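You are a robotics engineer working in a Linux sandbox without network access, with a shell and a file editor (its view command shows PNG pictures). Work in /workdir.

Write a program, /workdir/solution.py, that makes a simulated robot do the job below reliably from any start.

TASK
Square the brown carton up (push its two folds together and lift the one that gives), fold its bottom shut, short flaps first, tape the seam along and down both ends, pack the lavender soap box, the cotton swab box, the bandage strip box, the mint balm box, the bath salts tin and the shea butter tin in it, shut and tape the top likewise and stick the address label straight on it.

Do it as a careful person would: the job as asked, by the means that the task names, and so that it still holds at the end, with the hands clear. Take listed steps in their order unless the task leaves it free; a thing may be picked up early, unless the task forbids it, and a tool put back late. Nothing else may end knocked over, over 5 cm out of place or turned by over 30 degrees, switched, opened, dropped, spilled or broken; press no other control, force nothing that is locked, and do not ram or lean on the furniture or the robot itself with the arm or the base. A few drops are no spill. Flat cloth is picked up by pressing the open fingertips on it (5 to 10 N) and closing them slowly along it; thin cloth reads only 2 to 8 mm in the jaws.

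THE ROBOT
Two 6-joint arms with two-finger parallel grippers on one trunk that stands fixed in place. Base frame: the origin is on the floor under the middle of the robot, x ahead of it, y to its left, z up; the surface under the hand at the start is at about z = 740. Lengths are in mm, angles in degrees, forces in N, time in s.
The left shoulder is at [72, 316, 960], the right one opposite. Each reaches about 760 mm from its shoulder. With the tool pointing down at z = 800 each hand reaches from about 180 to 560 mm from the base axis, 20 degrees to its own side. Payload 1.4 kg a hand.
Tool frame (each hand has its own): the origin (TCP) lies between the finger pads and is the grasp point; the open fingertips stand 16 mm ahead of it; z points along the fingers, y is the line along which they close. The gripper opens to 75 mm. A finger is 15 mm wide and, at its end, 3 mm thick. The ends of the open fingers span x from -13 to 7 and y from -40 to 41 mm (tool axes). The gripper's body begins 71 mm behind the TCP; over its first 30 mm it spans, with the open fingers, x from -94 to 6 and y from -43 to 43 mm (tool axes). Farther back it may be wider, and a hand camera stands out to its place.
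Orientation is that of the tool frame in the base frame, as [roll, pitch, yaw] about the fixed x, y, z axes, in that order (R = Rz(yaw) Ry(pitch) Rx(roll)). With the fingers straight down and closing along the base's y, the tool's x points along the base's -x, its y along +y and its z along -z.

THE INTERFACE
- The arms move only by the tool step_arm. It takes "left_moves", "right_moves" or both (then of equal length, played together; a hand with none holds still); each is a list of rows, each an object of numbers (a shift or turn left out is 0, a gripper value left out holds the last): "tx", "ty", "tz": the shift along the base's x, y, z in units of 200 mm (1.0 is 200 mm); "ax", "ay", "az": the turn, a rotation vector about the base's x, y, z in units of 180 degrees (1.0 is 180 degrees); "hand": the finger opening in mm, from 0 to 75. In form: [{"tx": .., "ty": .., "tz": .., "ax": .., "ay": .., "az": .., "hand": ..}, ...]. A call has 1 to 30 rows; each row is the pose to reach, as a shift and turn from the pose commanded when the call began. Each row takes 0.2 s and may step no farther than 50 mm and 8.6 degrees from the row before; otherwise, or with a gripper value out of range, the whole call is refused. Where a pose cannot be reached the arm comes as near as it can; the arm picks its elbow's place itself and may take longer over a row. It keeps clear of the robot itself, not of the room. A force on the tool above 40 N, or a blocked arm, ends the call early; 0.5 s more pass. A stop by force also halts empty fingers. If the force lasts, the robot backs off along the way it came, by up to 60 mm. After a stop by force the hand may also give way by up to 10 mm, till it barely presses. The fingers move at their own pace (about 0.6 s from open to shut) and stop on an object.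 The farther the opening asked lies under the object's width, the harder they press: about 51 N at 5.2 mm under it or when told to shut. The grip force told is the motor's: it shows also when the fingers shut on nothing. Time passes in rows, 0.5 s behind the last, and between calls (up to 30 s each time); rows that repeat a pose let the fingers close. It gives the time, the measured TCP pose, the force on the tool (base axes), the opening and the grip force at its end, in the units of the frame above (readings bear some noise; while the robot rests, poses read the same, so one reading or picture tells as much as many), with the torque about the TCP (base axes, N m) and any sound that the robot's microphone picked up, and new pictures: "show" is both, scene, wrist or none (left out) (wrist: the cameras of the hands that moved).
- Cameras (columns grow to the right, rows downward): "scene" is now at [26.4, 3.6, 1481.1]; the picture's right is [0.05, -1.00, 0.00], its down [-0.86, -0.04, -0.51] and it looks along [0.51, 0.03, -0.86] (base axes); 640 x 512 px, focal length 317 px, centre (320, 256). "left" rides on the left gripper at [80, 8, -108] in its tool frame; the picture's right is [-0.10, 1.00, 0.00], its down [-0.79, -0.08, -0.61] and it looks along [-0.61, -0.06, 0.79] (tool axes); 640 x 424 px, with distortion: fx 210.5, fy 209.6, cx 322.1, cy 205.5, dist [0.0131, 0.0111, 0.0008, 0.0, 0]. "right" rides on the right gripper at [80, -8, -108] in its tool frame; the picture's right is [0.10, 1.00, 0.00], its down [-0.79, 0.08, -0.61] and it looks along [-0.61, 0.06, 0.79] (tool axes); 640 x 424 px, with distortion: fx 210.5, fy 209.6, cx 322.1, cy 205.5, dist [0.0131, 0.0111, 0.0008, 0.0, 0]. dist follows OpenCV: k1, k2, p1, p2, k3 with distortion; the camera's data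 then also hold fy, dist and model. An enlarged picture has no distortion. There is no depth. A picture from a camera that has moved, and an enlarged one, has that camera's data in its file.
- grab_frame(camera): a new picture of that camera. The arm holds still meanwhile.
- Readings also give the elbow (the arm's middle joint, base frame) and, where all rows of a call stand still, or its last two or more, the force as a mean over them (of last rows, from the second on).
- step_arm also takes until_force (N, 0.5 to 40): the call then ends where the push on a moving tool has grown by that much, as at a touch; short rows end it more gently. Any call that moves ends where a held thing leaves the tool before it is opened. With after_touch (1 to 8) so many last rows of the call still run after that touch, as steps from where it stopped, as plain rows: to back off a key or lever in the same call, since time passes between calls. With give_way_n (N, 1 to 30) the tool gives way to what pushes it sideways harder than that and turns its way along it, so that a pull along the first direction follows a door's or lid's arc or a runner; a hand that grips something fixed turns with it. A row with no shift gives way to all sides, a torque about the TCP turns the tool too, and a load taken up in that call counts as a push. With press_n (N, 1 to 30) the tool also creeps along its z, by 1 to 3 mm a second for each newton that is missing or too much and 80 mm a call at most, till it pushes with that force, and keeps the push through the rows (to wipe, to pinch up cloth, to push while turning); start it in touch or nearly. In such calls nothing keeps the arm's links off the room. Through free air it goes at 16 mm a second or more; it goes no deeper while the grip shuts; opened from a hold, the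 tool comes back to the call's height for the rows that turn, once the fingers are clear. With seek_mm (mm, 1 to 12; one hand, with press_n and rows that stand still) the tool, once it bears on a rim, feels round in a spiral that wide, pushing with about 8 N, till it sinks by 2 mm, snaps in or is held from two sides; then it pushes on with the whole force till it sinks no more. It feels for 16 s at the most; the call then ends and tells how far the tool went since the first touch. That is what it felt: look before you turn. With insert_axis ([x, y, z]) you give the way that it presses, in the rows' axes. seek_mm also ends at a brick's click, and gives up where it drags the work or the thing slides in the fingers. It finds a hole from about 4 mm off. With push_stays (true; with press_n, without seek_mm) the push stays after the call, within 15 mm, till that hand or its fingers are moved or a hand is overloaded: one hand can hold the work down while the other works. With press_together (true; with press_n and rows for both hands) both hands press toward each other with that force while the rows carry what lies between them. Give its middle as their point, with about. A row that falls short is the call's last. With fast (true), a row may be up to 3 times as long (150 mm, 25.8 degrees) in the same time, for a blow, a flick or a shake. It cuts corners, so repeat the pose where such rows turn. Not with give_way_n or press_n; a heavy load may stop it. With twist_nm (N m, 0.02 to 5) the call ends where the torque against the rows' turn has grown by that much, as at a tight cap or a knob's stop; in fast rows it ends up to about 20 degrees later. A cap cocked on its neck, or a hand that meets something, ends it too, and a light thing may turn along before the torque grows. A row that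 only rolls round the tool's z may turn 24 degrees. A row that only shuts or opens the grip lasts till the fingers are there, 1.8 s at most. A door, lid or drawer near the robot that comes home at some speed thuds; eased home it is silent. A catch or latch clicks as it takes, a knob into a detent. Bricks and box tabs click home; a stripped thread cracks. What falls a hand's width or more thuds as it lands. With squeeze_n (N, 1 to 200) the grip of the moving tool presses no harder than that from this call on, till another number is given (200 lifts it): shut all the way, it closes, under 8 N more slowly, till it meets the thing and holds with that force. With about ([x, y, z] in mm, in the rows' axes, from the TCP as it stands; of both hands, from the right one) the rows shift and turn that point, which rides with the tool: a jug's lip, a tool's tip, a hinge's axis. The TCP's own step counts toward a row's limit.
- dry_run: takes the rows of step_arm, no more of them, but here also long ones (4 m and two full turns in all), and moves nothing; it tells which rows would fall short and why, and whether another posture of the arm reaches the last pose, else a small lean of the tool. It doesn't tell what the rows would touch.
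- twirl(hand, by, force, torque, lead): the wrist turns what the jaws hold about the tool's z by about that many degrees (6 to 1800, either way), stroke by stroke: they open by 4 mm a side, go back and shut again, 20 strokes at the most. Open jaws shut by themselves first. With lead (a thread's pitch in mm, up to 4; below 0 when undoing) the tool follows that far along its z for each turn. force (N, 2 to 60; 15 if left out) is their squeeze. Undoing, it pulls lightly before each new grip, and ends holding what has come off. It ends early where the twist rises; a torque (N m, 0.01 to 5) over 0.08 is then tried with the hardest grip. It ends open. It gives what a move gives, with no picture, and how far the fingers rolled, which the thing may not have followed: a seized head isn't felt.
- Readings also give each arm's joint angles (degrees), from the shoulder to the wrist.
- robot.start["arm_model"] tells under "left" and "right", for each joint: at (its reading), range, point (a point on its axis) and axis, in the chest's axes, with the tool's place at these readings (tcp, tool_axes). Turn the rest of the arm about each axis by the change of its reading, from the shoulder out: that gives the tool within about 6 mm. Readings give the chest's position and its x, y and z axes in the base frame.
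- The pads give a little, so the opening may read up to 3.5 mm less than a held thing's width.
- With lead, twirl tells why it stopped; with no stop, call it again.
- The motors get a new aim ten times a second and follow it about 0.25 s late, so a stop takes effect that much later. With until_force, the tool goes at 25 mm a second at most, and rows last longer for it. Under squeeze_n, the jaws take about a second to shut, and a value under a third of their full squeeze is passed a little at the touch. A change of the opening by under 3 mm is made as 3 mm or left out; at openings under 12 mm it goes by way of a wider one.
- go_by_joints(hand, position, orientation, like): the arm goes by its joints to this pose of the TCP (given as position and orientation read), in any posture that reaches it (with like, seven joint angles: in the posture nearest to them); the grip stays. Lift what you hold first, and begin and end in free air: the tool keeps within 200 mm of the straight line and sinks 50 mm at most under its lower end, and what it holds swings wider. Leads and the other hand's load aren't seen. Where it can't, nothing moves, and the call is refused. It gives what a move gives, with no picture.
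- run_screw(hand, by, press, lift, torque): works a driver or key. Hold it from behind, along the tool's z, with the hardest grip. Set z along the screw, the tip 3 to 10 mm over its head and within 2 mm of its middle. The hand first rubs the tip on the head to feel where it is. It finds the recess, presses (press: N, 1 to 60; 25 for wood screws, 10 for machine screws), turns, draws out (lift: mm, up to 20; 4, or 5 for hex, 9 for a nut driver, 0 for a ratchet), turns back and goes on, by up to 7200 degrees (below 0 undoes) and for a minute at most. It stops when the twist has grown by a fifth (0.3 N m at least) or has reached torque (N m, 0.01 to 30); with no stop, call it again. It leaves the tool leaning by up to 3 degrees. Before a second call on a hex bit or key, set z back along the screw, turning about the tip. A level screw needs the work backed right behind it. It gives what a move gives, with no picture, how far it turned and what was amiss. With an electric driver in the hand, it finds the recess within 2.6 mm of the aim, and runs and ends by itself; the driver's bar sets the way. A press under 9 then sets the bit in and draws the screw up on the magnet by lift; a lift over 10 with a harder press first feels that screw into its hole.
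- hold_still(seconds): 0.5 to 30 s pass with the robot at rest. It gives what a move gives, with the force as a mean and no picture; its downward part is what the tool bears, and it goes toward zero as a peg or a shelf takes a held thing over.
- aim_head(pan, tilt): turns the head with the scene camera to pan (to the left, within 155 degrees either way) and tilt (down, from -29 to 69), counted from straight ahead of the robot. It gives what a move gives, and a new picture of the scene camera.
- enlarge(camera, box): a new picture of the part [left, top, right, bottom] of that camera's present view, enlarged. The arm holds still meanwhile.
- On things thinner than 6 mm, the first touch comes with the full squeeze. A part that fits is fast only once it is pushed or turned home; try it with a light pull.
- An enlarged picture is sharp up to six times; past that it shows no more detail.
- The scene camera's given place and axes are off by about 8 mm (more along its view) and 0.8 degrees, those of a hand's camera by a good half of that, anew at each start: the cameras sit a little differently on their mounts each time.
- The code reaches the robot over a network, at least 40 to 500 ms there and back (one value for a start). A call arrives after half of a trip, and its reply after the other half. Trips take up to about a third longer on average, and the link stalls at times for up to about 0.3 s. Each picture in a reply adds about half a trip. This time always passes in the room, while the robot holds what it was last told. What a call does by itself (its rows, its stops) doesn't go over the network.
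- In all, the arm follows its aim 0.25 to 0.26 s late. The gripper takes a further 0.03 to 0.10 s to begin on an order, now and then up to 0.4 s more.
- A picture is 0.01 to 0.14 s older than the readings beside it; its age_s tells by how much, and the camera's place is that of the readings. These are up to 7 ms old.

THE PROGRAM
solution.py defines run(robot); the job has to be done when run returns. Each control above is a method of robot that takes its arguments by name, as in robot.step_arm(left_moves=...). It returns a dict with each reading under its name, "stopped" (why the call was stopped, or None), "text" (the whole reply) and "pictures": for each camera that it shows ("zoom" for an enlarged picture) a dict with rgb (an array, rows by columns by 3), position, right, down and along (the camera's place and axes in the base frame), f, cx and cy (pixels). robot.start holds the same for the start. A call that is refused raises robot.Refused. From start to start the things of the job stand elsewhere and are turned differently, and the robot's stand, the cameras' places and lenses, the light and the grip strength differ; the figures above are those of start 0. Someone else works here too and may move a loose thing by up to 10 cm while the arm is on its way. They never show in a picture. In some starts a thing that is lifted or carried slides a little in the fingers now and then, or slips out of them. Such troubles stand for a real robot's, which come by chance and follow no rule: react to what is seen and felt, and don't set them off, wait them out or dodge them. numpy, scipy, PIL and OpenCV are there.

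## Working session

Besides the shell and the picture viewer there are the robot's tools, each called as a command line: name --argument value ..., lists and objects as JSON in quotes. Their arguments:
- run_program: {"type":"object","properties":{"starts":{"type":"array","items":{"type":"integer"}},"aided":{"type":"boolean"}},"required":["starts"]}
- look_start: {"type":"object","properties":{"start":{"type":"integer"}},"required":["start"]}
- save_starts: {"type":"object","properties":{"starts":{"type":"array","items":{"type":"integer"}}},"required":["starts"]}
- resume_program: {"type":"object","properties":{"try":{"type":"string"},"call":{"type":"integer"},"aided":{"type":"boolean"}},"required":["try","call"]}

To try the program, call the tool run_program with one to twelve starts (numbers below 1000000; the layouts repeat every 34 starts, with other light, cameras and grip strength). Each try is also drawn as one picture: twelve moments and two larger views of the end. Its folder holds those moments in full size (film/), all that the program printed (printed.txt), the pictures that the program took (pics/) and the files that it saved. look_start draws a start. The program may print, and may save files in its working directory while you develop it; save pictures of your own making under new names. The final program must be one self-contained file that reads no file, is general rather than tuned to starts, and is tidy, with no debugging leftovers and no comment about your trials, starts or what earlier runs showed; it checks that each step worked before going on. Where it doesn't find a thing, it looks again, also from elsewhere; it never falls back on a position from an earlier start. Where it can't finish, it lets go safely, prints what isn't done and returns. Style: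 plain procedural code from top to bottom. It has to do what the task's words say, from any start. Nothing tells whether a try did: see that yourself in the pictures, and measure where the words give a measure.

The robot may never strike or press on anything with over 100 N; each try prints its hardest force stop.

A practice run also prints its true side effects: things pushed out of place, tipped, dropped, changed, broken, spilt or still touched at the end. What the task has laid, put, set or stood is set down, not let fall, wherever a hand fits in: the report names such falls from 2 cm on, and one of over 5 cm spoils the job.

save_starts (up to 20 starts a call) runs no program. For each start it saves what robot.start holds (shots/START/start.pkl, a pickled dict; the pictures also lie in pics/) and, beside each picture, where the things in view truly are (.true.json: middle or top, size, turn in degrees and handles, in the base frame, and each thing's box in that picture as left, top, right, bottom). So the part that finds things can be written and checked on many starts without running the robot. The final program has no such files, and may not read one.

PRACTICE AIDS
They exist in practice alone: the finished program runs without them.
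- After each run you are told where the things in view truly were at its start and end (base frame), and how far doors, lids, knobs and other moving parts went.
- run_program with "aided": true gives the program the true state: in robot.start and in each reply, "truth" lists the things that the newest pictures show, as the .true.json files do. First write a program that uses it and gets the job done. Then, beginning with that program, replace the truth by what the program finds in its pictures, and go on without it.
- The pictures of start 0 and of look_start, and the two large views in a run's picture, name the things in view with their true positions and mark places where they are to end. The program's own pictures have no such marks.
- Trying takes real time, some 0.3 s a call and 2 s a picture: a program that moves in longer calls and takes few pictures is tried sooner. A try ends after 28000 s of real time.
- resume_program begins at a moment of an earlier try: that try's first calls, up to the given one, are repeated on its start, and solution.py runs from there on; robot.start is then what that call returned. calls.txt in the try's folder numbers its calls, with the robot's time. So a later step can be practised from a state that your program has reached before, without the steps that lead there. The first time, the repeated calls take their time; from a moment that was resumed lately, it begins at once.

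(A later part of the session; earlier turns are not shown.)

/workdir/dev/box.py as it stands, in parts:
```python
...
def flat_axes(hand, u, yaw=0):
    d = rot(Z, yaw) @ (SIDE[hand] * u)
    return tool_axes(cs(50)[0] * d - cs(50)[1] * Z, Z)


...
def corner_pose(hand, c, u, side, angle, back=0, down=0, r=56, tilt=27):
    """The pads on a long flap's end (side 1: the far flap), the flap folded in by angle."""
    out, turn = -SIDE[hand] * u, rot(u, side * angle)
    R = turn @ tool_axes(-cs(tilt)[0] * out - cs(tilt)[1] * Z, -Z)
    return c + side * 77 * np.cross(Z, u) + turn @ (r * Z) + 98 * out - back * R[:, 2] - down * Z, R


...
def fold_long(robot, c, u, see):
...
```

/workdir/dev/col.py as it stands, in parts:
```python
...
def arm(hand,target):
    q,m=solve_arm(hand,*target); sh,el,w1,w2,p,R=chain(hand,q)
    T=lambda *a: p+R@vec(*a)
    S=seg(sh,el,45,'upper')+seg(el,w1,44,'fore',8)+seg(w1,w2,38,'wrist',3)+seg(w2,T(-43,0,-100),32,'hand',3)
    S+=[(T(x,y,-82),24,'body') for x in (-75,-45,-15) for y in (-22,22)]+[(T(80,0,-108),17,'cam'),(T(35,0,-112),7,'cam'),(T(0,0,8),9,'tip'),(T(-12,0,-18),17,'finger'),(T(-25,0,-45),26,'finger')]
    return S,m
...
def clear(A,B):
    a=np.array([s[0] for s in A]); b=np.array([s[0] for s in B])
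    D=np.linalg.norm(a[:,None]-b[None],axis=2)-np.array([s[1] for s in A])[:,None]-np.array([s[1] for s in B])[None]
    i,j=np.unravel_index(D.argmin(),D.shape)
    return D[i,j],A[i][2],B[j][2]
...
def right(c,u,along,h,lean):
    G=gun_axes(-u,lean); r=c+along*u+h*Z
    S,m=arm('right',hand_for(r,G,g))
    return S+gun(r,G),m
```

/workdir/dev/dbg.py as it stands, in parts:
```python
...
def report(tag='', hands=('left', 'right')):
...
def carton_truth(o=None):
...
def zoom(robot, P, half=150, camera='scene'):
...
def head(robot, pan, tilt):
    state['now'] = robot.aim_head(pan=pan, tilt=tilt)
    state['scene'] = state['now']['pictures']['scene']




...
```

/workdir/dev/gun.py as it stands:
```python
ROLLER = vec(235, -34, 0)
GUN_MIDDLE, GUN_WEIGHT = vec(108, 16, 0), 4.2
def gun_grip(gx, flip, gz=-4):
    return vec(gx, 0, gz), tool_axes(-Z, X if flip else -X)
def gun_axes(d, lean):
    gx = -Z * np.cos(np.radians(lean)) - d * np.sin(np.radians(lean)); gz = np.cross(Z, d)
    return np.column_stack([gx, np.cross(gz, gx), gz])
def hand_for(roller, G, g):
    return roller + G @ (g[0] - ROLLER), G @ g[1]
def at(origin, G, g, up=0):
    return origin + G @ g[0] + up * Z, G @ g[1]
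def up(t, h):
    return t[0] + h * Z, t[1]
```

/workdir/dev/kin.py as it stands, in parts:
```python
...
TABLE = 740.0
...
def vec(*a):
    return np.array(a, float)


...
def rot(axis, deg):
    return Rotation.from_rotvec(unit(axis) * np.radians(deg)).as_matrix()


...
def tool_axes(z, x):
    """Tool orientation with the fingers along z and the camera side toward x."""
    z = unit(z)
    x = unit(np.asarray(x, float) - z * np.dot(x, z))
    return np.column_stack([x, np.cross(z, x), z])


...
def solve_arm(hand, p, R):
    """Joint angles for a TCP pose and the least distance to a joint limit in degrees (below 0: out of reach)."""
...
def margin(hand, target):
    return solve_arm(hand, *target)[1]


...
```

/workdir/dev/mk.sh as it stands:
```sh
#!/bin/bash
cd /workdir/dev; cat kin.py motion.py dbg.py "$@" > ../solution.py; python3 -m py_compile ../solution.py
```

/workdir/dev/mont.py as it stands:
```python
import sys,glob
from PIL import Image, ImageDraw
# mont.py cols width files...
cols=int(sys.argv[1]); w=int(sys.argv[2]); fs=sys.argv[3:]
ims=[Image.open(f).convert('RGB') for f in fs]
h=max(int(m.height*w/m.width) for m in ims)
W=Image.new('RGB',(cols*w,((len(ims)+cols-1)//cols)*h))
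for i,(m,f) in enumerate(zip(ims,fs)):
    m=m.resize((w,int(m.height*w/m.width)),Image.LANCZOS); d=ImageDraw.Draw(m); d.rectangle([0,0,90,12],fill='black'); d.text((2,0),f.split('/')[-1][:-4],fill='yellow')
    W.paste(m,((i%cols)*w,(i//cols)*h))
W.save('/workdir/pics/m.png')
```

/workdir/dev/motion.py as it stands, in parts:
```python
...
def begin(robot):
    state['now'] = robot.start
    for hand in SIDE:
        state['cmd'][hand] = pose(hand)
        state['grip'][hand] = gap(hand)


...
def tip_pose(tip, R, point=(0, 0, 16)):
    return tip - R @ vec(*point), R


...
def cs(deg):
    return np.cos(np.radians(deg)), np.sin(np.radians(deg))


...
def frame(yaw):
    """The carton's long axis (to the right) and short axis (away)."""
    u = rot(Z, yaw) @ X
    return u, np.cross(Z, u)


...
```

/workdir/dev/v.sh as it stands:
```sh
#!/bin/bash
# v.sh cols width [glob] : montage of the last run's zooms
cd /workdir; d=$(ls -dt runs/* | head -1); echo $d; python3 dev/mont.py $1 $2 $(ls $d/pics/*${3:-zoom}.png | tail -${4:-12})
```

resume_program --try "047_start25" --call 43 --aided true

```text
start 25: the program ran to its end; ended at 122 s after 24 calls; force stops 0; side effects: none; picture: runs/049_start25/film.png
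truly, at the start (base frame, mm): brown carton middle [318.0, -38.0, 742.0], turned -85.0 degrees; lavender soap box middle [360.0, 359.0, 763.0], turned 5.0 degrees; brown carton inside top [276.0, -41.0, 818.0], turned -85.0 degrees; cotton swab box middle [470.0, 369.0, 764.0], turned 5.0 degrees; bandage strip box middle [368.0, 275.0, 762.0], turned 5.0 degrees; mint balm box middle [477.0, 285.0, 766.0], turned 5.0 degrees; bath salts tin middle [375.0, 195.0, 773.0], turned 5.0 degrees; shea butter tin middle [485.0, 205.0, 766.0], turned 5.0 degrees; address label middle [430.0, -498.0, 824.0], turned -90.0 degrees; toiletries work board middle [423.0, 275.0, 744.0], turned 5.0 degrees; brown carton front bottom flap middle [232.0, -45.0, 742.0], turned to 0.0 degrees (shut 90.0, open 0.0); brown carton left bottom flap middle [233.0, -10.0, 748.0], turned to 0.0 degrees (shut 90.0, open 0.0); brown carton left wall middle [315.0, -3.0, 748.0], turned to 2.0 degrees (shut 90.0, open 0.0); brown carton back bottom flap middle [244.0, -194.0, 751.0], turned to 0.0 degrees (shut 90.0, open 0.0); brown carton back wall middle [330.0, -187.0, 751.0], turned to 178.0 degrees (shut 90.0, open 0.0); brown carton front top flap middle [404.0, -31.0, 742.0], turned to 0.0 degrees (shut 90.0, open 0.0)
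truly, at the end (base frame, mm): brown carton middle [398.0, -89.0, 864.0], turned -63.0 degrees; lavender soap box middle [360.0, 359.0, 763.0], turned 5.0 degrees; brown carton inside top [466.0, -54.0, 906.0], turned -63.0 degrees; cotton swab box middle [470.0, 369.0, 764.0], turned 5.0 degrees; bandage strip box middle [368.0, 275.0, 762.0], turned 5.0 degrees; mint balm box middle [477.0, 285.0, 766.0], turned 5.0 degrees; bath salts tin middle [375.0, 195.0, 773.0], turned 5.0 degrees; shea butter tin middle [485.0, 205.0, 766.0], turned 5.0 degrees; address label middle [430.0, -498.0, 824.0], turned -90.0 degrees; brown carton right bottom flap middle [503.0, -123.0, 918.0], turned to 74.8 degrees (shut 90.0, open 0.0); brown carton left bottom flap middle [433.0, 8.0, 910.0], turned to 87.1 degrees (shut 90.0, open 0.0); brown carton front bottom flap middle [397.0, -89.0, 950.0], turned to -1.5 degrees (shut 90.0, open 0.0); brown carton back bottom flap middle [538.0, -25.0, 950.0], turned to -0.9 degrees (shut 90.0, open 0.0); brown carton left wall middle [417.0, 43.0, 864.0], turned to 87.4 degrees (shut 90.0, open 0.0); brown carton right wall middle [518.0, -157.0, 864.0], turned to 87.4 degrees (shut 90.0, open 0.0); brown carton back wall middle [537.0, -25.0, 864.0], turned to 92.6 degrees (shut 90.0, open 0.0)
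truly, parts that move: brown carton front bottom flap turns from 90 (shut) to 0 (open) degrees: 0 at the start, -1.6 to 0.3 on the way, -1.5 at the end; brown carton left bottom flap turns from 90 (shut) to 0 (open) degrees: 0 at the start, 0 to 145.8 on the way, 87.1 at the end; brown carton left wall turns from 90 (shut) to 0 (open) degrees: 2 at the start, 2 to 87.4 on the way, 87.4 at the end; brown carton back bottom flap turns from 90 (shut) to 0 (open) degrees: 0 at the start, -0.9 to 0.9 on the way, -0.9 at the end; brown carton back wall turns from 90 (shut) to 0 (open) degrees: 178 at the start, 92.5 to 178 on the way, 92.6 at the end; brown carton front top flap turns from 90 (shut) to 0 (open) degrees: 0 at the start, 0 to 0 on the way, 0 at the end; brown carton right bottom flap turns from 90 (shut) to 0 (open) degrees: 0 at the start, 0 to 125.9 on the way, 74.8 at the end; brown carton right wall turns from 90 (shut) to 0 (open) degrees: 86.9 at the start, 85.9 to 87.4 on the way, 87.4 at the end
[96.2] start | l p[391.  73. 982.] e[-2.  1.  4.] a[-0.  0. -0.] F[1. 0. 2.] g0 | r p[ 531. -188.  978.] e[ 1. -2.  1.] a[ 0. -1. -0.] F[ 4. -1.  2.] g0
   T: c[397.0, -91.0, 864.0] y-62.0 t90 sz[220.0, 96.0, 4.0] rbf=0 lbf=-0 rw=87 lw=87 bbf=1 fbf=0 rtf=-0 
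[100.0] (-5, 8, 18) | l p[410.  41. 981.] e[-6.  7. -1.] a[ 2.  1. -0.] F[-5.  6. -2.] g0 | r p[ 513. -154.  981.] e[ 5. -7. -1.] a[-2. -1. -0.] F[ 3. -3.  1.] g0
   T: c[396.0, -84.0, 864.0] y-62.0 t90 sz[220.0, 96.0, 4.0] lbf=12 rbf=12 lw=87 rw=87 fbf=0 bbf=1 bw=93 
[102.7] (28, 40) | l p[420.  22. 969.] e[-10.  20.  -6.] a[5. 2. 1.] F[-5.  8.  0.] g0 | r p[ 503. -132.  970.] e[  9. -11.  -2.] a[-2. -3. -1.] F[-5. -4. -1.] g0
   T: c[396.0, -84.0, 864.0] y-62.0 t90 sz[220.0, 96.0, 4.0] lbf=35 rbf=36 lw=86 rw=86 bbf=0 fbf=0 bw=94 
[105.3] (52, 64) | l p[431.   2. 952.] e[-8. 17. -4.] a[4. 2. 1.] F[-6.  6.  2.] g0 | r p[ 495. -119.  953.] e[11. -9.  1.] a[-2. -3. -1.] F[ 1. -4.  3.] g0
   T: c[397.0, -88.0, 864.0] y-63.0 t90 sz[220.0, 96.0, 4.0] lbf=64 rbf=60 lw=87 rw=87 bbf=-1 fbf=-1 bw=93 
[107.9] (78, 92) | l p[436.  -7. 928.] e[0. 5. 5.] a[ 1. -1.  0.] F[-1.  2.  4.] g0 | r p[ 491. -111.  925.] e[ 9. -3.  3.] a[-0. -3. -0.] F[ 4. -1.  3.] g0
   T: c[398.0, -89.0, 864.0] y-63.0 t90 sz[220.0, 96.0, 4.0] lbf=97 rbf=93 lw=87 rw=87 bbf=-1 fbf=-1 bw=93 
[110.8] (106, 118) | l p[429.   0. 900.] e[  6. -11.  10.] a[-3. -2. -1.] F[-3.  0.  3.] g0 | r p[ 490. -116.  899.] e[-0.  5.  4.] a[ 2. -0.  0.] F[2. 2. 3.] g0
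   T: c[398.0, -89.0, 864.0] y-63.0 t90 sz[220.0, 96.0, 4.0] lbf=132 rbf=118 lw=87 rw=87 bw=93 fbf=-2 bbf=-1 
[112.1] (126,) | l p[426.   7. 891.] e[  4. -12.   7.] a[-3. -2. -1.] F[ 3. -5.  1.] g0 | r p[ 495. -121.  894.] e[-1.  6.  5.] a[ 2. -0.  0.] F[2. 3. 4.] g0
   T: c[398.0, -89.0, 864.0] y-63.0 t90 sz[220.0, 96.0, 4.0] lbf=145 rbf=126 lw=87 rw=87 ltf=0 bw=93 bbf=-1 
[121.8] free | l p[ 420.   19. 1062.] e[-2.  1.  1.] a[-0. -0. -0.] F[-2.  3. -2.] g0 | r p[ 503. -135. 1061.] e[ 2. -3. -0.] a[ 0. -1. -0.] F[-4.  1. -3.] g0
   T: c[398.0, -89.0, 864.0] y-63.0 t90 sz[220.0, 96.0, 4.0] rbf=75 lbf=87 fbf=-2 bbf=-1 lw=87 rw=87 bw=93
```

```bash
cd /workdir/dev; tail -1 ../runs/049_start25/calls.txt
cat > t8.py <<'EOF'
exec(open('kin.py').read()); exec(open('motion.py').read()); exec(open('box.py').read())
for cx,cy,yaw in ((437,6,-64),(466,-54,-63),(466,-54,-66),(485,-60,-66),(485,0,-66),(485,25,-66),(446,-60,-66),(446,-60,-70),(485,-60,-70),(485,25,-70)):
    u,v=frame(yaw)
    for top in (912,836):
        c=vec(cx,cy,top)
        RA = flat_axes('right', u, -6)
        A=lambda h, across=22, along=0: tip_pose(c + across * v + along * u + h * Z, RA, (-51, 0, -20))
        N=lambda a,**k: corner_pose('left', c, u, -1, a, tilt=21, **k)
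        F=lambda a,**k: corner_pose('left', c, u, 1, a, tilt=30, **k)
        print(cx,cy,yaw,top,'A',[round(margin('right',A(*a))) for a in ((100,),(-12,),(75,-35,30),(-5,-35,30),(70,0,35),(-8,0,35))],'N',[round(margin('left',N(a))) for a in (0,48,76)],'F',[round(margin('left',F(a))) for a in (0,30,60)], solve_arm('right',*A(-12))[0].round(0))
EOF
python3 t8.py
cat > e16.py <<'EOF'
def run(robot):
    begin(robot)
    head(robot, 0, 58)
    goal = vec(465, -60, TABLE)
    def see(tag):
        report(tag); zoom(robot, goal + 170 * Z, 200); carton_truth()
    c, u = vec(466, -54, 912), frame(-63)[0]
    fold_long(robot, c, u, see)
EOF
./mk.sh box.py gun.py e16.py
```

```text
67 121.9 s enlarge
437 6 -64 912 A [-9, 17, 16, 22, 9, 22] N [27, 24, 12] F [44, 38, 19] [ 29.  52.  60.  61.  51. 101.]
437 6 -64 836 A [16, 17, 22, 22, 22, 22] N [17, 24, 12] F [44, 30, 6] [ 29.  57.  68.  48.  51. 101.]
466 -54 -63 912 A [-16, 15, 4, 21, -5, 14] N [38, 32, 22] F [50, 49, 32] [21. 56. 52. 72. 50. 90.]
466 -54 -63 836 A [8, 25, 20, 34, 14, 28] N [29, 32, 16] F [50, 42, 16] [21. 60. 61. 59. 50. 90.]
466 -54 -66 912 A [-14, 20, 8, 25, 1, 19] N [38, 28, 18] F [47, 51, 33] [21. 53. 57. 68. 50. 93.]
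466 -54 -66 836 A [13, 25, 24, 30, 19, 30] N [30, 28, 18] F [47, 43, 16] [21. 58. 65. 54. 50. 93.]
485 -60 -66 912 A [-18, 9, 4, 21, -8, 13] N [43, 28, 18] F [48, 55, 37] [19. 59. 46. 74. 50. 92.]
485 -60 -66 836 A [2, 19, 20, 32, 13, 27] N [35, 28, 18] F [48, 48, 19] [19. 63. 56. 60. 50. 92.]
485 0 -66 912 A [-27, -1, 7, 23, -9, 9] N [37, 21, 10] F [42, 50, 30] [ 25.  68.  28.  77.  50. 100.]
485 0 -66 836 A [-8, 8, 23, 23, 9, 19] N [29, 21, 10] F [42, 43, 15] [ 25.  69.  44.  61.  50. 100.]
485 25 -66 912 A [-33, -7, 7, 19, -13, 5] N [36, 18, 7] F [39, 49, 28] [ 28.  76.  14.  83.  51. 103.]
485 25 -66 836 A [-14, 2, 19, 19, 5, 15] N [27, 18, 7] F [39, 42, 14] [ 28.  73.  36.  63.  51. 103.]
446 -60 -66 912 A [-1, 24, 12, 28, 7, 23] N [36, 30, 20] F [49, 47, 30] [21. 47. 68. 63. 50. 94.]
446 -60 -66 836 A [18, 24, 28, 30, 23, 30] N [27, 30, 17] F [49, 40, 14] [21. 53. 75. 49. 50. 94.]
446 -60 -70 912 A [5, 19, 17, 25, 13, 25] N [37, 25, 15] F [45, 49, 31] [21. 44. 73. 57. 50. 99.]
446 -60 -70 836 A [19, 19, 25, 25, 25, 25] N [28, 25, 15] F [45, 42, 15] [21. 51. 79. 44. 50. 99.]
485 -60 -70 912 A [-12, 16, 10, 27, 2, 20] N [44, 24, 13] F [44, 58, 38] [19. 55. 53. 68. 50. 97.]
485 -60 -70 836 A [8, 21, 26, 27, 20, 27] N [36, 24, 13] F [44, 51, 20] [19. 60. 62. 54. 50. 97.]
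485 25 -70 912 A [-26, 0, 14, 14, -5, 13] N [39, 15, 4] F [37, 51, 30] [ 28.  67.  31.  71.  51. 108.]
485 25 -70 836 A [-7, 9, 14, 14, 13, 15] N [30, 15, 4] F [37, 45, 16] [ 28.  68.  45.  55.  51. 108.]
```

resume_program --try "049_start25" --call 67 --aided true

```text
start 25: the program ran to its end; ended at 190 s after 37 calls; force stops 0; side effects: care carton back bottom is still touched; care carton front bottom is still touched; picture: runs/050_start25/film.png
truly, at the start (base frame, mm): brown carton middle [318.0, -38.0, 742.0], turned -85.0 degrees; lavender soap box middle [360.0, 359.0, 763.0], turned 5.0 degrees; brown carton inside top [276.0, -41.0, 818.0], turned -85.0 degrees; cotton swab box middle [470.0, 369.0, 764.0], turned 5.0 degrees; bandage strip box middle [368.0, 275.0, 762.0], turned 5.0 degrees; mint balm box middle [477.0, 285.0, 766.0], turned 5.0 degrees; bath salts tin middle [375.0, 195.0, 773.0], turned 5.0 degrees; shea butter tin middle [485.0, 205.0, 766.0], turned 5.0 degrees; address label middle [430.0, -498.0, 824.0], turned -90.0 degrees; toiletries work board middle [423.0, 275.0, 744.0], turned 5.0 degrees; brown carton front bottom flap middle [232.0, -45.0, 742.0], turned to 0.0 degrees (shut 90.0, open 0.0); brown carton left bottom flap middle [233.0, -10.0, 748.0], turned to 0.0 degrees (shut 90.0, open 0.0); brown carton left wall middle [315.0, -3.0, 748.0], turned to 2.0 degrees (shut 90.0, open 0.0); brown carton back bottom flap middle [244.0, -194.0, 751.0], turned to 0.0 degrees (shut 90.0, open 0.0); brown carton back wall middle [330.0, -187.0, 751.0], turned to 178.0 degrees (shut 90.0, open 0.0); brown carton front top flap middle [404.0, -31.0, 742.0], turned to 0.0 degrees (shut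 90.0, open 0.0)
truly, at the end (base frame, mm): brown carton middle [412.0, -89.0, 864.0], turned -57.0 degrees; lavender soap box middle [360.0, 359.0, 763.0], turned 5.0 degrees; brown carton inside top [476.0, -47.0, 906.0], turned -57.0 degrees; cotton swab box middle [470.0, 369.0, 764.0], turned 5.0 degrees; bandage strip box middle [368.0, 275.0, 762.0], turned 5.0 degrees; mint balm box middle [477.0, 285.0, 766.0], turned 5.0 degrees; bath salts tin middle [375.0, 195.0, 773.0], turned 5.0 degrees; shea butter tin middle [485.0, 205.0, 766.0], turned 5.0 degrees; address label middle [430.0, -498.0, 824.0], turned -90.0 degrees; brown carton left bottom flap middle [436.0, 11.0, 908.0], turned to 90.2 degrees (shut 90.0, open 0.0); brown carton left wall middle [416.0, 44.0, 864.0], turned to 87.4 degrees (shut 90.0, open 0.0); brown carton front bottom flap middle [444.0, -68.0, 912.0], turned to 89.9 degrees (shut 90.0, open 0.0); brown carton back bottom flap middle [512.0, -31.0, 912.0], turned to 90.3 degrees (shut 90.0, open 0.0); brown carton right bottom flap middle [520.0, -110.0, 908.0], turned to 90.0 degrees (shut 90.0, open 0.0); brown carton back wall middle [544.0, -10.0, 864.0], turned to 92.6 degrees (shut 90.0, open 0.0); brown carton left top flap middle [416.0, 44.0, 781.0], turned to 0.0 degrees (shut 90.0, open 0.0)
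truly, parts that move: brown carton front bottom flap turns from 90 (shut) to 0 (open) degrees: 0 at the start, -1.6 to 90 on the way, 89.9 at the end; brown carton left bottom flap turns from 90 (shut) to 0 (open) degrees: 0 at the start, 0 to 145.8 on the way, 90.2 at the end; brown carton left wall turns from 90 (shut) to 0 (open) degrees: 2 at the start, 2 to 92.5 on the way, 87.4 at the end; brown carton back bottom flap turns from 90 (shut) to 0 (open) degrees: 0 at the start, -4.4 to 90.3 on the way, 90.3 at the end; brown carton back wall turns from 90 (shut) to 0 (open) degrees: 178 at the start, 87.5 to 178 on the way, 92.6 at the end; brown carton front top flap turns from 90 (shut) to 0 (open) degrees: 0 at the start, 0 to 0 on the way, 0 at the end; brown carton right bottom flap turns from 90 (shut) to 0 (open) degrees: 0 at the start, 0 to 125.9 on the way, 90 at the end; brown carton right wall turns from 90 (shut) to 0 (open) degrees: 86.9 at the start, 85.9 to 90.2 on the way, 87.4 at the end
1. 0. 0.] g0
   T: c[399.0, -91.0, 871.0] y-63.0 t92 sz[220.0, 96.0, 4.0] lbf=103 bbf=-1 bw=88 lw=92 fbf=48 rbf=107 ltf=0 
[147.0] near 76 | l p[398.  21. 927.] e[-4. -2.  6.] a[-1. -3. -2.] F[-4.  0.  4.] g3 | r p[ 428.  -46. 1003.] e[-2.  2. -1.] a[ 0.  0. -0.] F[5. 2. 1.] g0
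   T: c[410.0, -88.0, 870.0] y-62.0 t92 sz[220.0, 96.0, 4.0] lbf=89 lw=91 fbf=77 bbf=-1 rbf=89 ltf=0 bw=89 
[149.9] taken | l p[397.  22. 925.] e[-4. -1.  3.] a[-1. -2. -2.] F[-2. -0.  1.] g3 | r p[428. -47. 942.] e[-1.  2.  5.] a[ 0.  0. -0.] F[0. 0. 5.] g0
   T: c[410.0, -86.0, 866.0] y-62.0 t90 sz[220.0, 96.0, 4.0] fbf=80 lbf=89 lw=90 rbf=89 bbf=-1 ltf=0 bw=90 
[154.6] near flat | l p[397.  66. 926.] e[ 1. -1.  1.] a[-0. -0.  0.] F[ 2. -1. -2.] g12 | r p[428. -45. 935.] e[-1.  3. 11.] a[ 1. -0. -0.] F[ 3. -1. 14.] g0
   T: c[411.0, -87.0, 864.0] y-62.0 t90 sz[220.0, 96.0, 4.0] fbf=89 lw=90 lbf=90 rbf=90 bbf=-1 bw=90 ltf=0 
[161.8] far gripped | l p[492.  69. 969.] e[2. 1. 1.] a[ 0. -1. -0.] F[2. 0. 3.] g3 | r p[427. -45. 935.] e[-3.  3. 11.] a[ 1.  0. -0.] F[-0. -0. 12.] g0
   T: c[406.0, -91.0, 864.0] y-59.0 t90 sz[220.0, 96.0, 4.0] fbf=90 lbf=90 bbf=-4 rbf=90 lw=87 bw=93 rw=87 
[170.6] far 60 | l p[451.  45. 952.] e[ 4. -2. 15.] a[-1. -3.  0.] F[-0.  2.  6.] g3 | r p[428. -44. 936.] e[-1.  4. 12.] a[ 2. -0. -0.] F[ 0. -0. 12.] g0
   T: c[408.0, -90.0, 864.0] y-59.0 t90 sz[220.0, 96.0, 4.0] fbf=89 lbf=90 lw=87 bbf=57 rbf=90 bw=93 ltf=0 
[176.3] on both | l p[451.  45. 951.] e[ 4. -2. 14.] a[-1. -3. -0.] F[ 2. -0.  3.] g3 | r p[462. -35. 970.] e[-2.  1. 13.] a[ 1. -1.  0.] F[-6. -4. 14.] g44
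   T: c[408.0, -90.0, 864.0] y-59.0 t90 sz[220.0, 96.0, 4.0] lbf=89 fbf=65 bbf=58 lw=88 rbf=89 bw=92 ltf=0 
[181.7] both flat | l p[412.  71. 950.] e[-0. -1.  1.] a[ 1. -0. -0.] F[ 2. -1. -2.] g12 | r p[461. -33. 935.] e[-2.  4. 14.] a[ 1. -0. -0.] F[ 2. -1. 16.] g44
   T: c[410.0, -91.0, 864.0] y-57.0 t90 sz[220.0, 96.0, 4.0] fbf=90 bbf=89 lbf=90 lw=87 rbf=90 bw=93 rw=87 
[187.1] fork | l p[422.  29. 931.] e[-2.  0. 14.] a[-0. -1. -0.] F[-6.  4. 24.] g50 | r p[461. -33. 934.] e[-2.  4. 13.] a[ 1.  0. -1.] F[ 2. -2. 15.] g44
   T: c[409.0, -91.0, 864.0] y-57.0 t90 sz[220.0, 96.0, 4.0] lbf=90 fbf=90 bbf=90 lw=87 rbf=90 bw=93 ltf=0 
[189.7] held | l p[424.  29. 932.] e[-0.  1. 15.] a[-0. -1. -0.] F[-7.  5. 24.] g50 | r p[ 469.  -48. 1010.] e[-1.  2.  0.] a[-0. -1.  0.] F[-5. -1. -2.] g44
   T: c[412.0, -89.0, 864.0] y-57.0 t90 sz[220.0, 96.0, 4.0] lbf=90 lw=87 fbf=90 bbf=90 rbf=90 bw=93 ltf=0
```

```bash
cd /workdir; dev/v.sh 4 480 zoom 12
```

```text
runs/050_start25
```

View /workdir/pics/m.png

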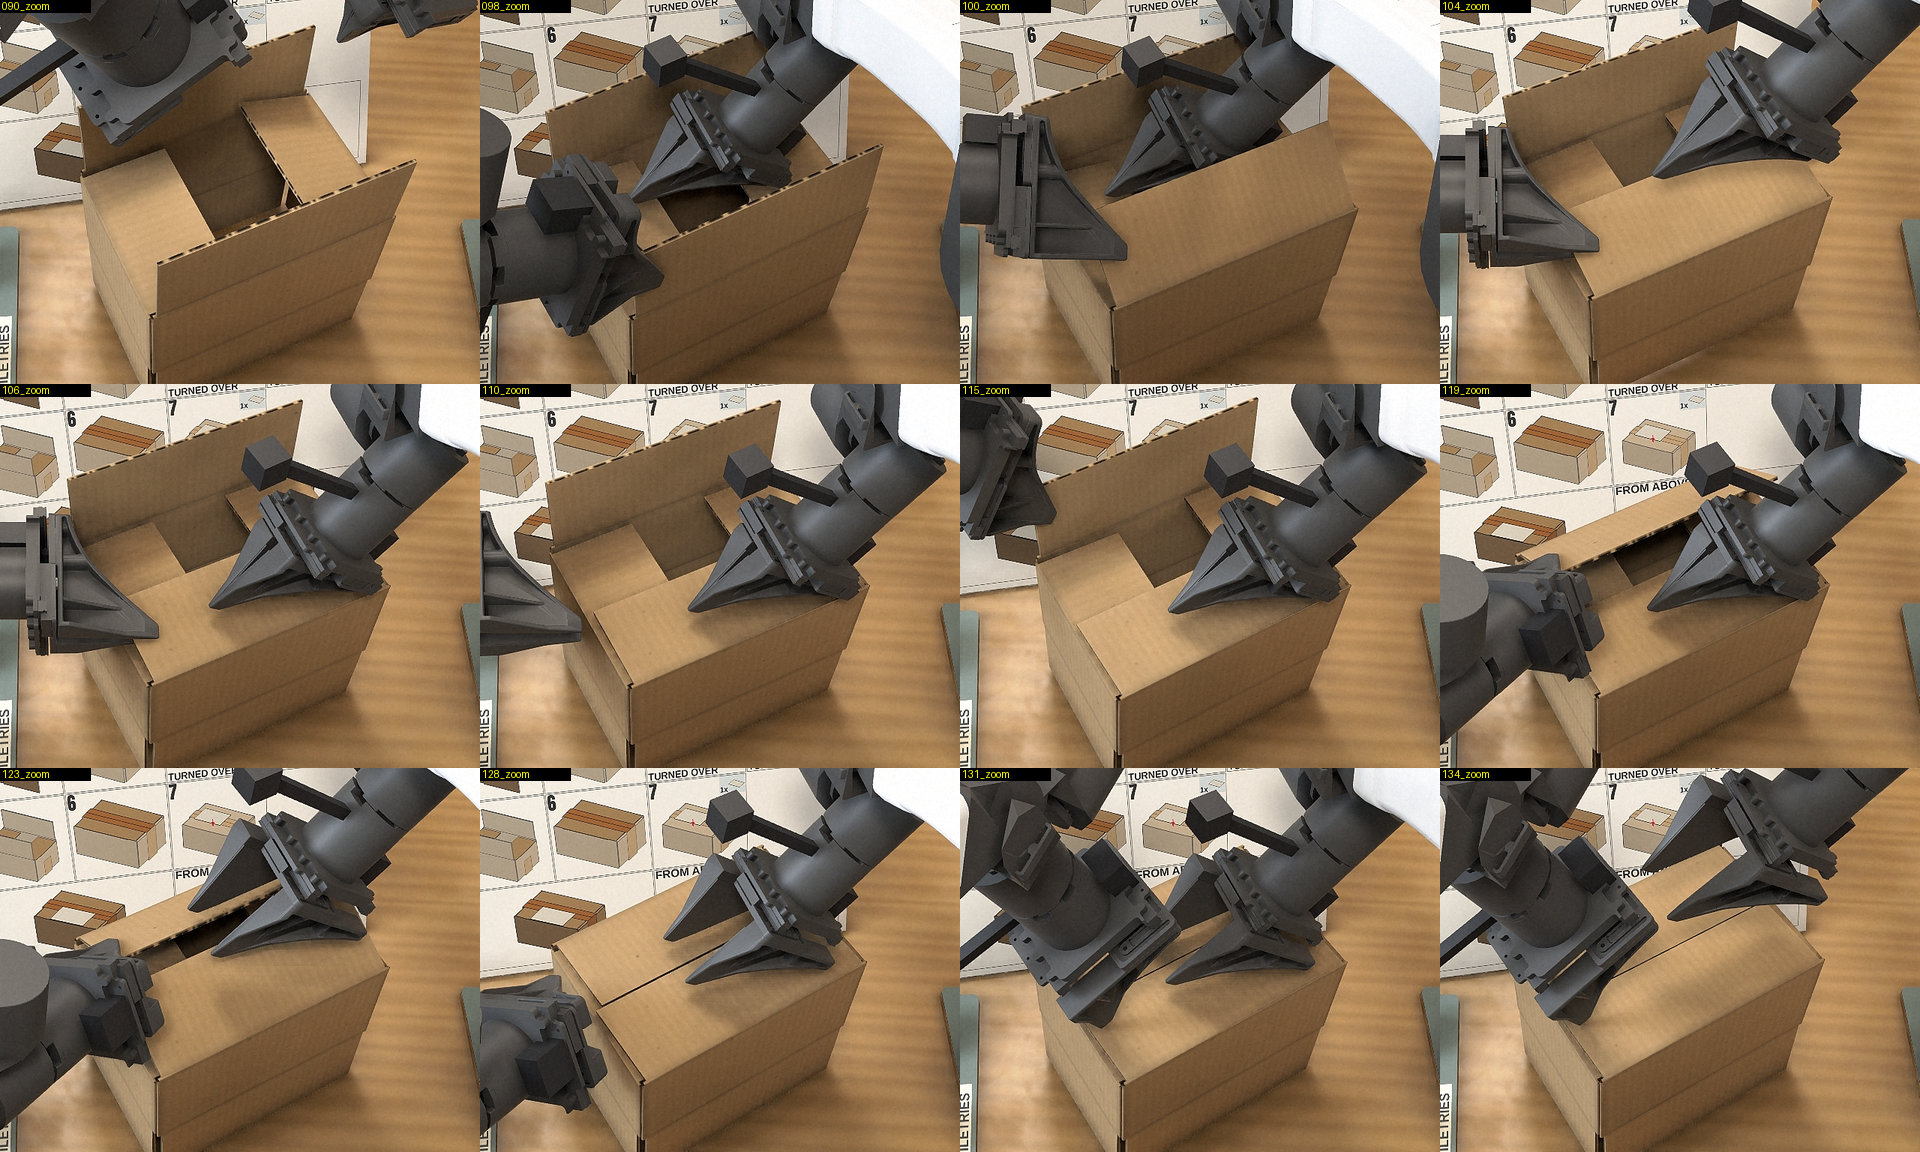

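```bash
cd /workdir/dev; cat t7.py; cat t6.py; tail -1 ../runs/050_start25/calls.txt; cat ../runs/042_start0/printed.txt | cut -c1-200 | grep -v "T:"
```

```text
exec(open('/workdir/dev/col.py').read())
from scipy.optimize import differential_evolution
def slant(lean,az,roll=0):
    d=rot(Z,az)@X; return tool_axes(cs(lean)[1]*d-cs(lean)[0]*Z,-d)@rot(Z,roll)
c=vec(437,6,914); u=rot(Z,-64)@X; v=np.cross(Z,u)
L=arm('left',tip_pose(c+20*u-50*v,slant(48,-15)))[0]
print([ (k,clear(L,[s for s in right(c,u,*k)[0]])) for k in ((-100,9,70),(-78,-8,51),(-122,-21,52))])
for cx,cy,yw in ((450,-35,-66),(485,25,-64),(485,-60,-68)):
    c=vec(cx,cy,914); u=rot(Z,yw)@X; v=np.cross(Z,u)
    for LL in (58,70,82):
      Rs=[right(c,u,a,h,l)[0] for a,h,l in ((-60,12,LL),(-116,10,LL),(-126,-16,LL),(-126,-50,LL))]
      Rs=[s for r in Rs for s in r]
      def f(x,show=False):
        S,m=arm('left',tip_pose(c+x[0]*u+x[1]*v,slant(*x[2:])))
        cl=clear(S,Rs)
        low=min(s[0][2]-s[1] for s in S if s[2] in('cam','body'))-914
        return (round(cl[0]),cl[1:],int(m),int(low)) if show else -min(cl[0],m*4,low*4)
      r=differential_evolution(f,[(-90,95),(-65,65),(0,70),(-120,30),(-90,90)],popsize=8,maxiter=30,seed=1,polish=False)
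      print(cx,cy,yw,LL,r.x.round(0),f(r.x,True),flush=True)
exec(open('/workdir/dev/col.py').read())
exec(open('/workdir/dev/motion.py').read())
def slant(lean,az):
    d=rot(Z,az)@X; return tool_axes(cs(lean)[1]*d-cs(lean)[0]*Z,-d)
def sweep_clear(ways,others,hand='left'):
    out=[]
    for a,b in zip(ways,ways[1:]):
        ps=round_by_wrist(hand,a,b); r=[(min(clear(arm(hand,p)[0],o) for o in others),arm(hand,p)[1]) for p in ps]
        cl=min(x[0] for x in r); out.append((round(cl[0]),'/'.join(cl[1:]),int(min(x[1] for x in r))))
    return out
for cx,cy,yw in ((437,6,-64),(430,-40,-66),(490,-30,-66),(490,70,-60)):
  for top in (914,840):
    c=vec(cx,cy,top); u=rot(Z,yw)@X; v=np.cross(Z,u)
    W=tip_pose(vec(470,400,top+170),slant(55,5))
    a=sweep_clear([fork_pose(c,u,-85,0,0),fork_pose(c,u,-110,0,70),W],[right(c,u,10,12,5)[0]])
    b=min(clear(arm('left',W)[0],right(c,u,al,12,l)[0]) for al,l in ((0,15),(-10,30),(-20,45),(-30,60),(-40,75)))
    way=[W,tip_pose(c-100*u+70*v+190*Z,slant(62,-10)),tip_pose(c+20*u-40*v+130*Z,slant(55,-15)),tip_pose(c+20*u-50*v,slant(48,-15))]
    d=sweep_clear(way,[right(c,u,-40,12,75)[0]])
    e=[clear(arm('left',way[-1])[0],right(c,u,*k)[0]) for k in ((-118,10,75),(-126,-50,65),(-135,-50,40))]
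    print(cx,cy,yw,top,a,(round(b[0]),b[1:]),d,[(round(x[0]),'/'.join(x[1:])) for x in e])
104 189.9 s enlarge
[328.0] wall | r p[ 508. -132. 1033.] e[ 10. -26. -19.] a[-8. -0. -6.] F[ 7. -6. -5.] g22
   roller [121.  -1. -56.  -0.]
[330.2] wall up | r p[ 510. -129. 1074.] e[ 12. -24. -23.] a[-9.  0. -6.] F[ 4. -8. -7.] g22 heard=rip
   roller [120.   6. -15.   0.]
[332.8] corner | r p[ 499. -108. 1099.] e[ -1.  -0. -21.] a[-1.  5.  1.] F[-0. -2. -4.] g22
   roller [91.  2. 11. -2.]
[335.4] top | r p[ 498. -112. 1093.] e[ 2.  3. 23.] a[ 5. -3.  1.] F[-1.  1.  5.] g22 heard=rip
   roller [96. -3.  5. -1.]
[339.1] mid | r p[ 452.  -16. 1097.] e[ 4.  2. 25.] a[ 5. -4. -0.] F[-1. -3.  6.] g22 heard=rip, rip
   roller [ 5. -0.  6.  4.]
[342.8] left off | r p[ 452.  -16. 1097.] e[ 4.  3. 25.] a[ 5. -4. -0.] F[-2. -2.  6.] g22 heard=rip
   roller [4. 0. 6. 4.]
[350.9] leant | r p[ 356.  186. 1007.] e[ 4. -4.  9.] a[-9. -4.  0.] F[ 0. -4.  7.] g22 heard=rip
   roller [-41.   4.   6.  72.]
[356.5] over | l p[390. -30. 944.] e[ 1.  1. -1.] a[ 0. -0. -0.] F[-1. -1.  2.] g0
[359.7] hold | l p[392. -33. 922.] e[ 31. -24.  31.] a[-7. -9.  2.] F[ 0.  0. 15.] g0
[359.7] hold | r p[ 355.  186. 1007.] e[ 4. -3.  9.] a[-9. -4.  0.] F[ 2. -3.  7.] g22
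   roller [-42.   4.   6.  72.]
[362.5] edge | r p[ 330.  235. 1013.] e[0. 0. 0.] a[0. 0. 0.] F[ 0. -5.  6.] g22 STOP right hand out of reach, approached as far as the arm can: row 9 (row 9: the arm would meet the other arm; short b
   roller [-100.    2.    9.   70.]
[363.5] round | r p[ 330.  235. 1013.] e[0. 0. 0.] a[0. 0. 0.] F[-0. -6.  6.] g22 STOP right hand out of reach, approached as far as the arm can: row 1 (row 1: the arm would meet the other arm; short 
   roller [-100.    2.    9.   70.]
[364.8] last wall | r p[ 329.  236. 1013.] e[0. 0. 0.] a[0. 0. 0.] F[ 0. -5.  6.] g22 STOP right hand out of reach, approached as far as the arm can: row 1 (row 1: the arm would meet the other arm; sh
   roller [-100.    2.    9.   70.]
[366.7] down | r p[334. 232. 985.] e[-3. 10.  8.] a[-5. -2.  3.] F[-0. -1. 10.] g24 heard=rip
   roller [-90.  -8. -10.  74.]
[369.0] cut 50 | r p[ 344.  208. 1016.] e[-2.  3.  8.] a[-5. -2.  1.] F[-1.  4. 12.] g24
   roller [-83.  -8.  -8.  63.]
[370.7] cut 42 | r p[ 353.  188. 1036.] e[-2.  3. 14.] a[-4. -3.  1.] F[-2.  4. 14.] g24
   roller [-78.  -3.  -8.  54.]
[371.9] cut 35 | r p[ 357.  182. 1042.] e[0. 0. 0.] a[0. 0. 0.] F[-2.  3. 16.] g25 STOP right hand out of reach, approached as far as the arm can: row 2 (row 2: the arm would meet the other arm; short
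   roller [-78.  -1.  -8.  51.]
[372.8] cut 28 | r p[ 357.  181. 1042.] e[0. 0. 0.] a[0. 0. 0.] F[-3.  2. 15.] g25 STOP right hand out of reach, approached as far as the arm can: row 1 (row 1: the arm would meet the other arm; short
   roller [-78.  -0.  -9.  51.]
[375.4] off | r p[ 337.  224. 1027.] e[0. 0. 0.] a[0. 0. 0.] F[ 1. -4. 16.] g28 STOP right hand out of reach, approached as far as the arm can: row 9 (row 9: the arm would meet the other arm; short by
   roller [-122.   -3.  -21.   52.]
```

```bash
cd /workdir/dev; cat > t9.py <<'EOF'
exec(open('/workdir/dev/col.py').read())
from scipy.optimize import differential_evolution
def slant(lean,az,roll=0):
    d=rot(Z,az)@X; return tool_axes(cs(lean)[1]*d-cs(lean)[0]*Z,-d)@rot(Z,roll)
K=((150,-55,0),(122,4,0),(60,7,0),(0,7,20),(-60,7,45),(-116,10,56),(-126,-16,56),(-126,-50,56),(-126,-50,32))
for yw in (-55,-45,-35,-25,-15):
  for cx,cy in ((450,-60),(485,-60),(485,25),(440,25),(400,-30)):
    out=[]
    for top in (914,840):
        c=vec(cx,cy,top); u=rot(Z,yw)@X; v=np.cross(Z,u)
        out.append([round(right(c,u,*k)[1]) for k in K])
    print(yw,cx,cy,out)
EOF
python3 t9.py
```

```text
-55 450 -60 [[41, 54, 49, 44, 45, 41, 36, 29, 37], [23, 36, 36, 33, 26, 25, 21, 14, 19]]
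-55 485 -60 [[43, 55, 55, 50, 45, 42, 37, 30, 38], [27, 38, 37, 35, 28, 26, 22, 16, 21]]
-55 485 25 [[44, 56, 56, 55, 50, 49, 47, 41, 45], [28, 39, 39, 38, 35, 38, 34, 30, 31]]
-55 440 25 [[41, 54, 53, 54, 49, 44, 43, 39, 43], [23, 36, 36, 36, 33, 36, 33, 28, 29]]
-55 400 -30 [[39, 45, 41, 41, 45, 40, 38, 31, 38], [18, 34, 30, 30, 27, 28, 24, 18, 21]]
-45 450 -60 [[42, 45, 53, 43, 38, 38, 32, 23, 35], [28, 39, 37, 32, 24, 19, 13, 5, 15]]
-45 485 -60 [[42, 45, 52, 49, 42, 39, 33, 24, 36], [33, 42, 39, 35, 25, 20, 14, 7, 16]]
-45 485 25 [[48, 56, 57, 55, 47, 44, 40, 33, 40], [34, 43, 41, 38, 31, 30, 25, 20, 25]]
-45 440 25 [[43, 55, 55, 52, 46, 43, 39, 32, 39], [28, 39, 38, 36, 29, 28, 24, 18, 23]]
-45 400 -30 [[40, 51, 46, 39, 40, 39, 33, 25, 36], [22, 36, 35, 28, 24, 21, 16, 9, 16]]
-35 450 -60 [[33, 35, 41, 44, 31, 30, 28, 19, 26], [33, 35, 39, 33, 21, 14, 6, -4, 11]]
-35 485 -60 [[33, 35, 40, 50, 35, 33, 30, 20, 30], [33, 35, 40, 36, 23, 15, 7, -2, 12]]
-35 485 25 [[43, 46, 52, 55, 45, 40, 34, 26, 38], [40, 46, 43, 38, 27, 23, 18, 11, 20]]
-35 440 25 [[44, 47, 54, 52, 45, 39, 34, 25, 37], [33, 42, 40, 36, 26, 22, 16, 9, 18]]
-35 400 -30 [[38, 40, 47, 39, 31, 35, 31, 21, 28], [27, 38, 36, 27, 22, 16, 9, 0, 12]]
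-25 450 -60 [[25, 26, 30, 44, 25, 20, 16, 13, 19], [25, 26, 30, 35, 15, 11, 0, -15, 9]]
-25 485 -60 [[25, 26, 30, 42, 30, 22, 19, 15, 23], [25, 26, 30, 36, 20, 12, 1, -12, 10]]
-25 485 25 [[34, 36, 40, 55, 43, 38, 31, 21, 36], [34, 36, 40, 38, 25, 18, 11, 2, 16]]
-25 440 25 [[35, 37, 42, 52, 37, 36, 31, 21, 33], [35, 37, 42, 36, 23, 16, 9, 0, 14]]
-25 400 -30 [[29, 31, 36, 40, 25, 24, 21, 17, 20], [29, 31, 36, 28, 14, 13, 2, -10, 9]]
-15 450 -60 [[17, 18, 21, 30, 22, 13, 8, 2, 15], [17, 18, 21, 30, 11, 1, -5, -29, 6]]
-15 485 -60 [[17, 18, 20, 28, 27, 15, 10, 6, 19], [17, 18, 20, 28, 17, 5, -3, -23, 9]]
-15 485 25 [[11, 15, 30, 41, 38, 28, 25, 19, 31], [19, 26, 30, 39, 24, 14, 5, -7, 13]]
-15 440 25 [[26, 28, 32, 44, 32, 25, 22, 18, 26], [26, 28, 32, 36, 23, 13, 3, -9, 11]]
-15 400 -30 [[21, 22, 26, 39, 21, 14, 10, 6, 14], [21, 22, 26, 31, 9, 4, -3, -24, 4]]
```

```bash
cd /workdir/dev; cat > t10.py <<'EOF'
exec(open('/workdir/dev/col.py').read())
from scipy.optimize import differential_evolution
import sys
def slant(lean,az,roll=0):
    d=rot(Z,az)@X; return tool_axes(cs(lean)[1]*d-cs(lean)[0]*Z,-d)@rot(Z,roll)
K=((0,7,5),(-30,7,20),(-60,7,35),(-90,8,45),(-116,10,56),(-126,-16,56),(-126,-50,56),(-126,-50,32))
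for yw in eval(sys.argv[1]):
  for cx,cy in ((450,-60),(485,-60),(485,25)):
    c=vec(cx,cy,914); u=rot(Z,yw)@X; v=np.cross(Z,u)
    Rs=[s for k in K for s in right(c,u,*k)[0]]
    def f(x,show=False):
        S,m=arm('left',tip_pose(c+x[0]*u+x[1]*v,slant(*x[2:])))
        cl=clear(S,Rs)
        low=min(s[0][2]-s[1] for s in S if s[2] in('cam','body'))-914
        return (round(cl[0]),cl[1:],int(m),int(low)) if show else -min(cl[0],m*4,low*4)
    r=differential_evolution(f,[(-90,60),(40,62),(0,65),(-180,30),(-120,120)],popsize=8,maxiter=30,seed=1,polish=False)
    print(cx,cy,yw,r.x.round(0),f(r.x,True),flush=True)
EOF
(python3 t10.py "(-55,-35)" > /tmp/a.txt &  python3 t10.py "(-45,-25)" > /tmp/b.txt; wait); cat /tmp/a.txt /tmp/b.txt
```

```text
450 -60 -55 [-90.  61.  49. -80. -55.] (0, ('fore', 'handle'), 46, 30)
485 -60 -55 [-90.  61.  45. -76. -53.] (-11, ('fore', 'handle'), 50, 37)
485 25 -55 [-86.  55.  57. -75. -68.] (-20, ('fore', 'handle'), 35, 17)
450 -60 -35 [ 58.  61.  60. -87. -62.] (45, ('tip', 'neck'), 11, 11)
485 -60 -35 [ 47.  62.  61. -81. -66.] (43, ('upper', 'handle'), 12, 11)
485 25 -35 [-70.  62.  62. -70. -67.] (30, ('tip', 'roller'), 34, 9)
450 -60 -45 [-70.  62.  61. -86. -69.] (31, ('tip', 'roller'), 32, 10)
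485 -60 -45 [-89.  62.  61. -86. -73.] (29, ('tip', 'roller'), 30, 8)
485 25 -45 [-90.  61.  50. -79. -62.] (4, ('fore', 'handle'), 40, 29)
450 -60 -25 [ 60.  61.  60. -85. -69.] (47, ('tip', 'neck'), 20, 11)
485 -60 -25 [ -74.   62.   59. -100.  -62.] (33, ('tip', 'roller'), 29, 13)
485 25 -25 [ 60.  62.  60. -80. -66.] (45, ('upper', 'handle'), 15, 13)
```

```bash
cd /workdir; ls shots/25/pics; cat dev/ortho.py; python3 dev/mont.py 3 640 shots/{25,19,26,28,20,13}/pics/000_scene.png
```

```text
000_left.json
000_left.png
000_left.true.json
000_right.json
000_right.png
000_right.true.json
000_scene.json
000_scene.png
000_scene.true.json
import sys,json,numpy as np,cv2
from PIL import Image
def load(f):
    j=json.load(open(f[:-4]+'.json')); p={k:(np.array(v) if isinstance(v,list) else v) for k,v in j.items()}
    p['rgb']=np.array(Image.open(f).convert('RGB')); return p
def ortho(p,z,x0,x1,y0,y1,s=2,grid=20):
    xs=np.arange(x1,x0,-1/s); ys=np.arange(y1,y0,-1/s)
    P=np.stack([*np.meshgrid(xs,ys,indexing='ij'),np.full((len(xs),len(ys)),z)],-1)-p['position']
    d=P@p['along']; u=p['cx']+p['f']*(P@p['right'])/d-.5; v=p['cy']+p.get('fy',p['f'])*(P@p['down'])/d-.5
    im=cv2.remap(p['rgb'],u.astype('f4'),v.astype('f4'),cv2.INTER_LINEAR).copy()
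    for x in range(int(np.ceil(x0/grid))*grid,x1,grid):
        r=int((x1-x)*s); cv2.putText(im,str(x),(0,r),0,.35,(0,0,255)); im[min(r,len(xs)-1),::6]=(0,255,255)
    for y in range(int(np.ceil(y0/grid))*grid,y1,grid):
        c=int((y1-y)*s); cv2.putText(im,str(y),(c-12,10),0,.35,(0,0,255)); im[::6,min(c,len(ys)-1)]=(0,255,255)
    return im
if __name__=='__main__':
    a=sys.argv; Image.fromarray(ortho(load(a[1]),*map(int,a[2:]))).save('/workdir/pics/m.png')
```

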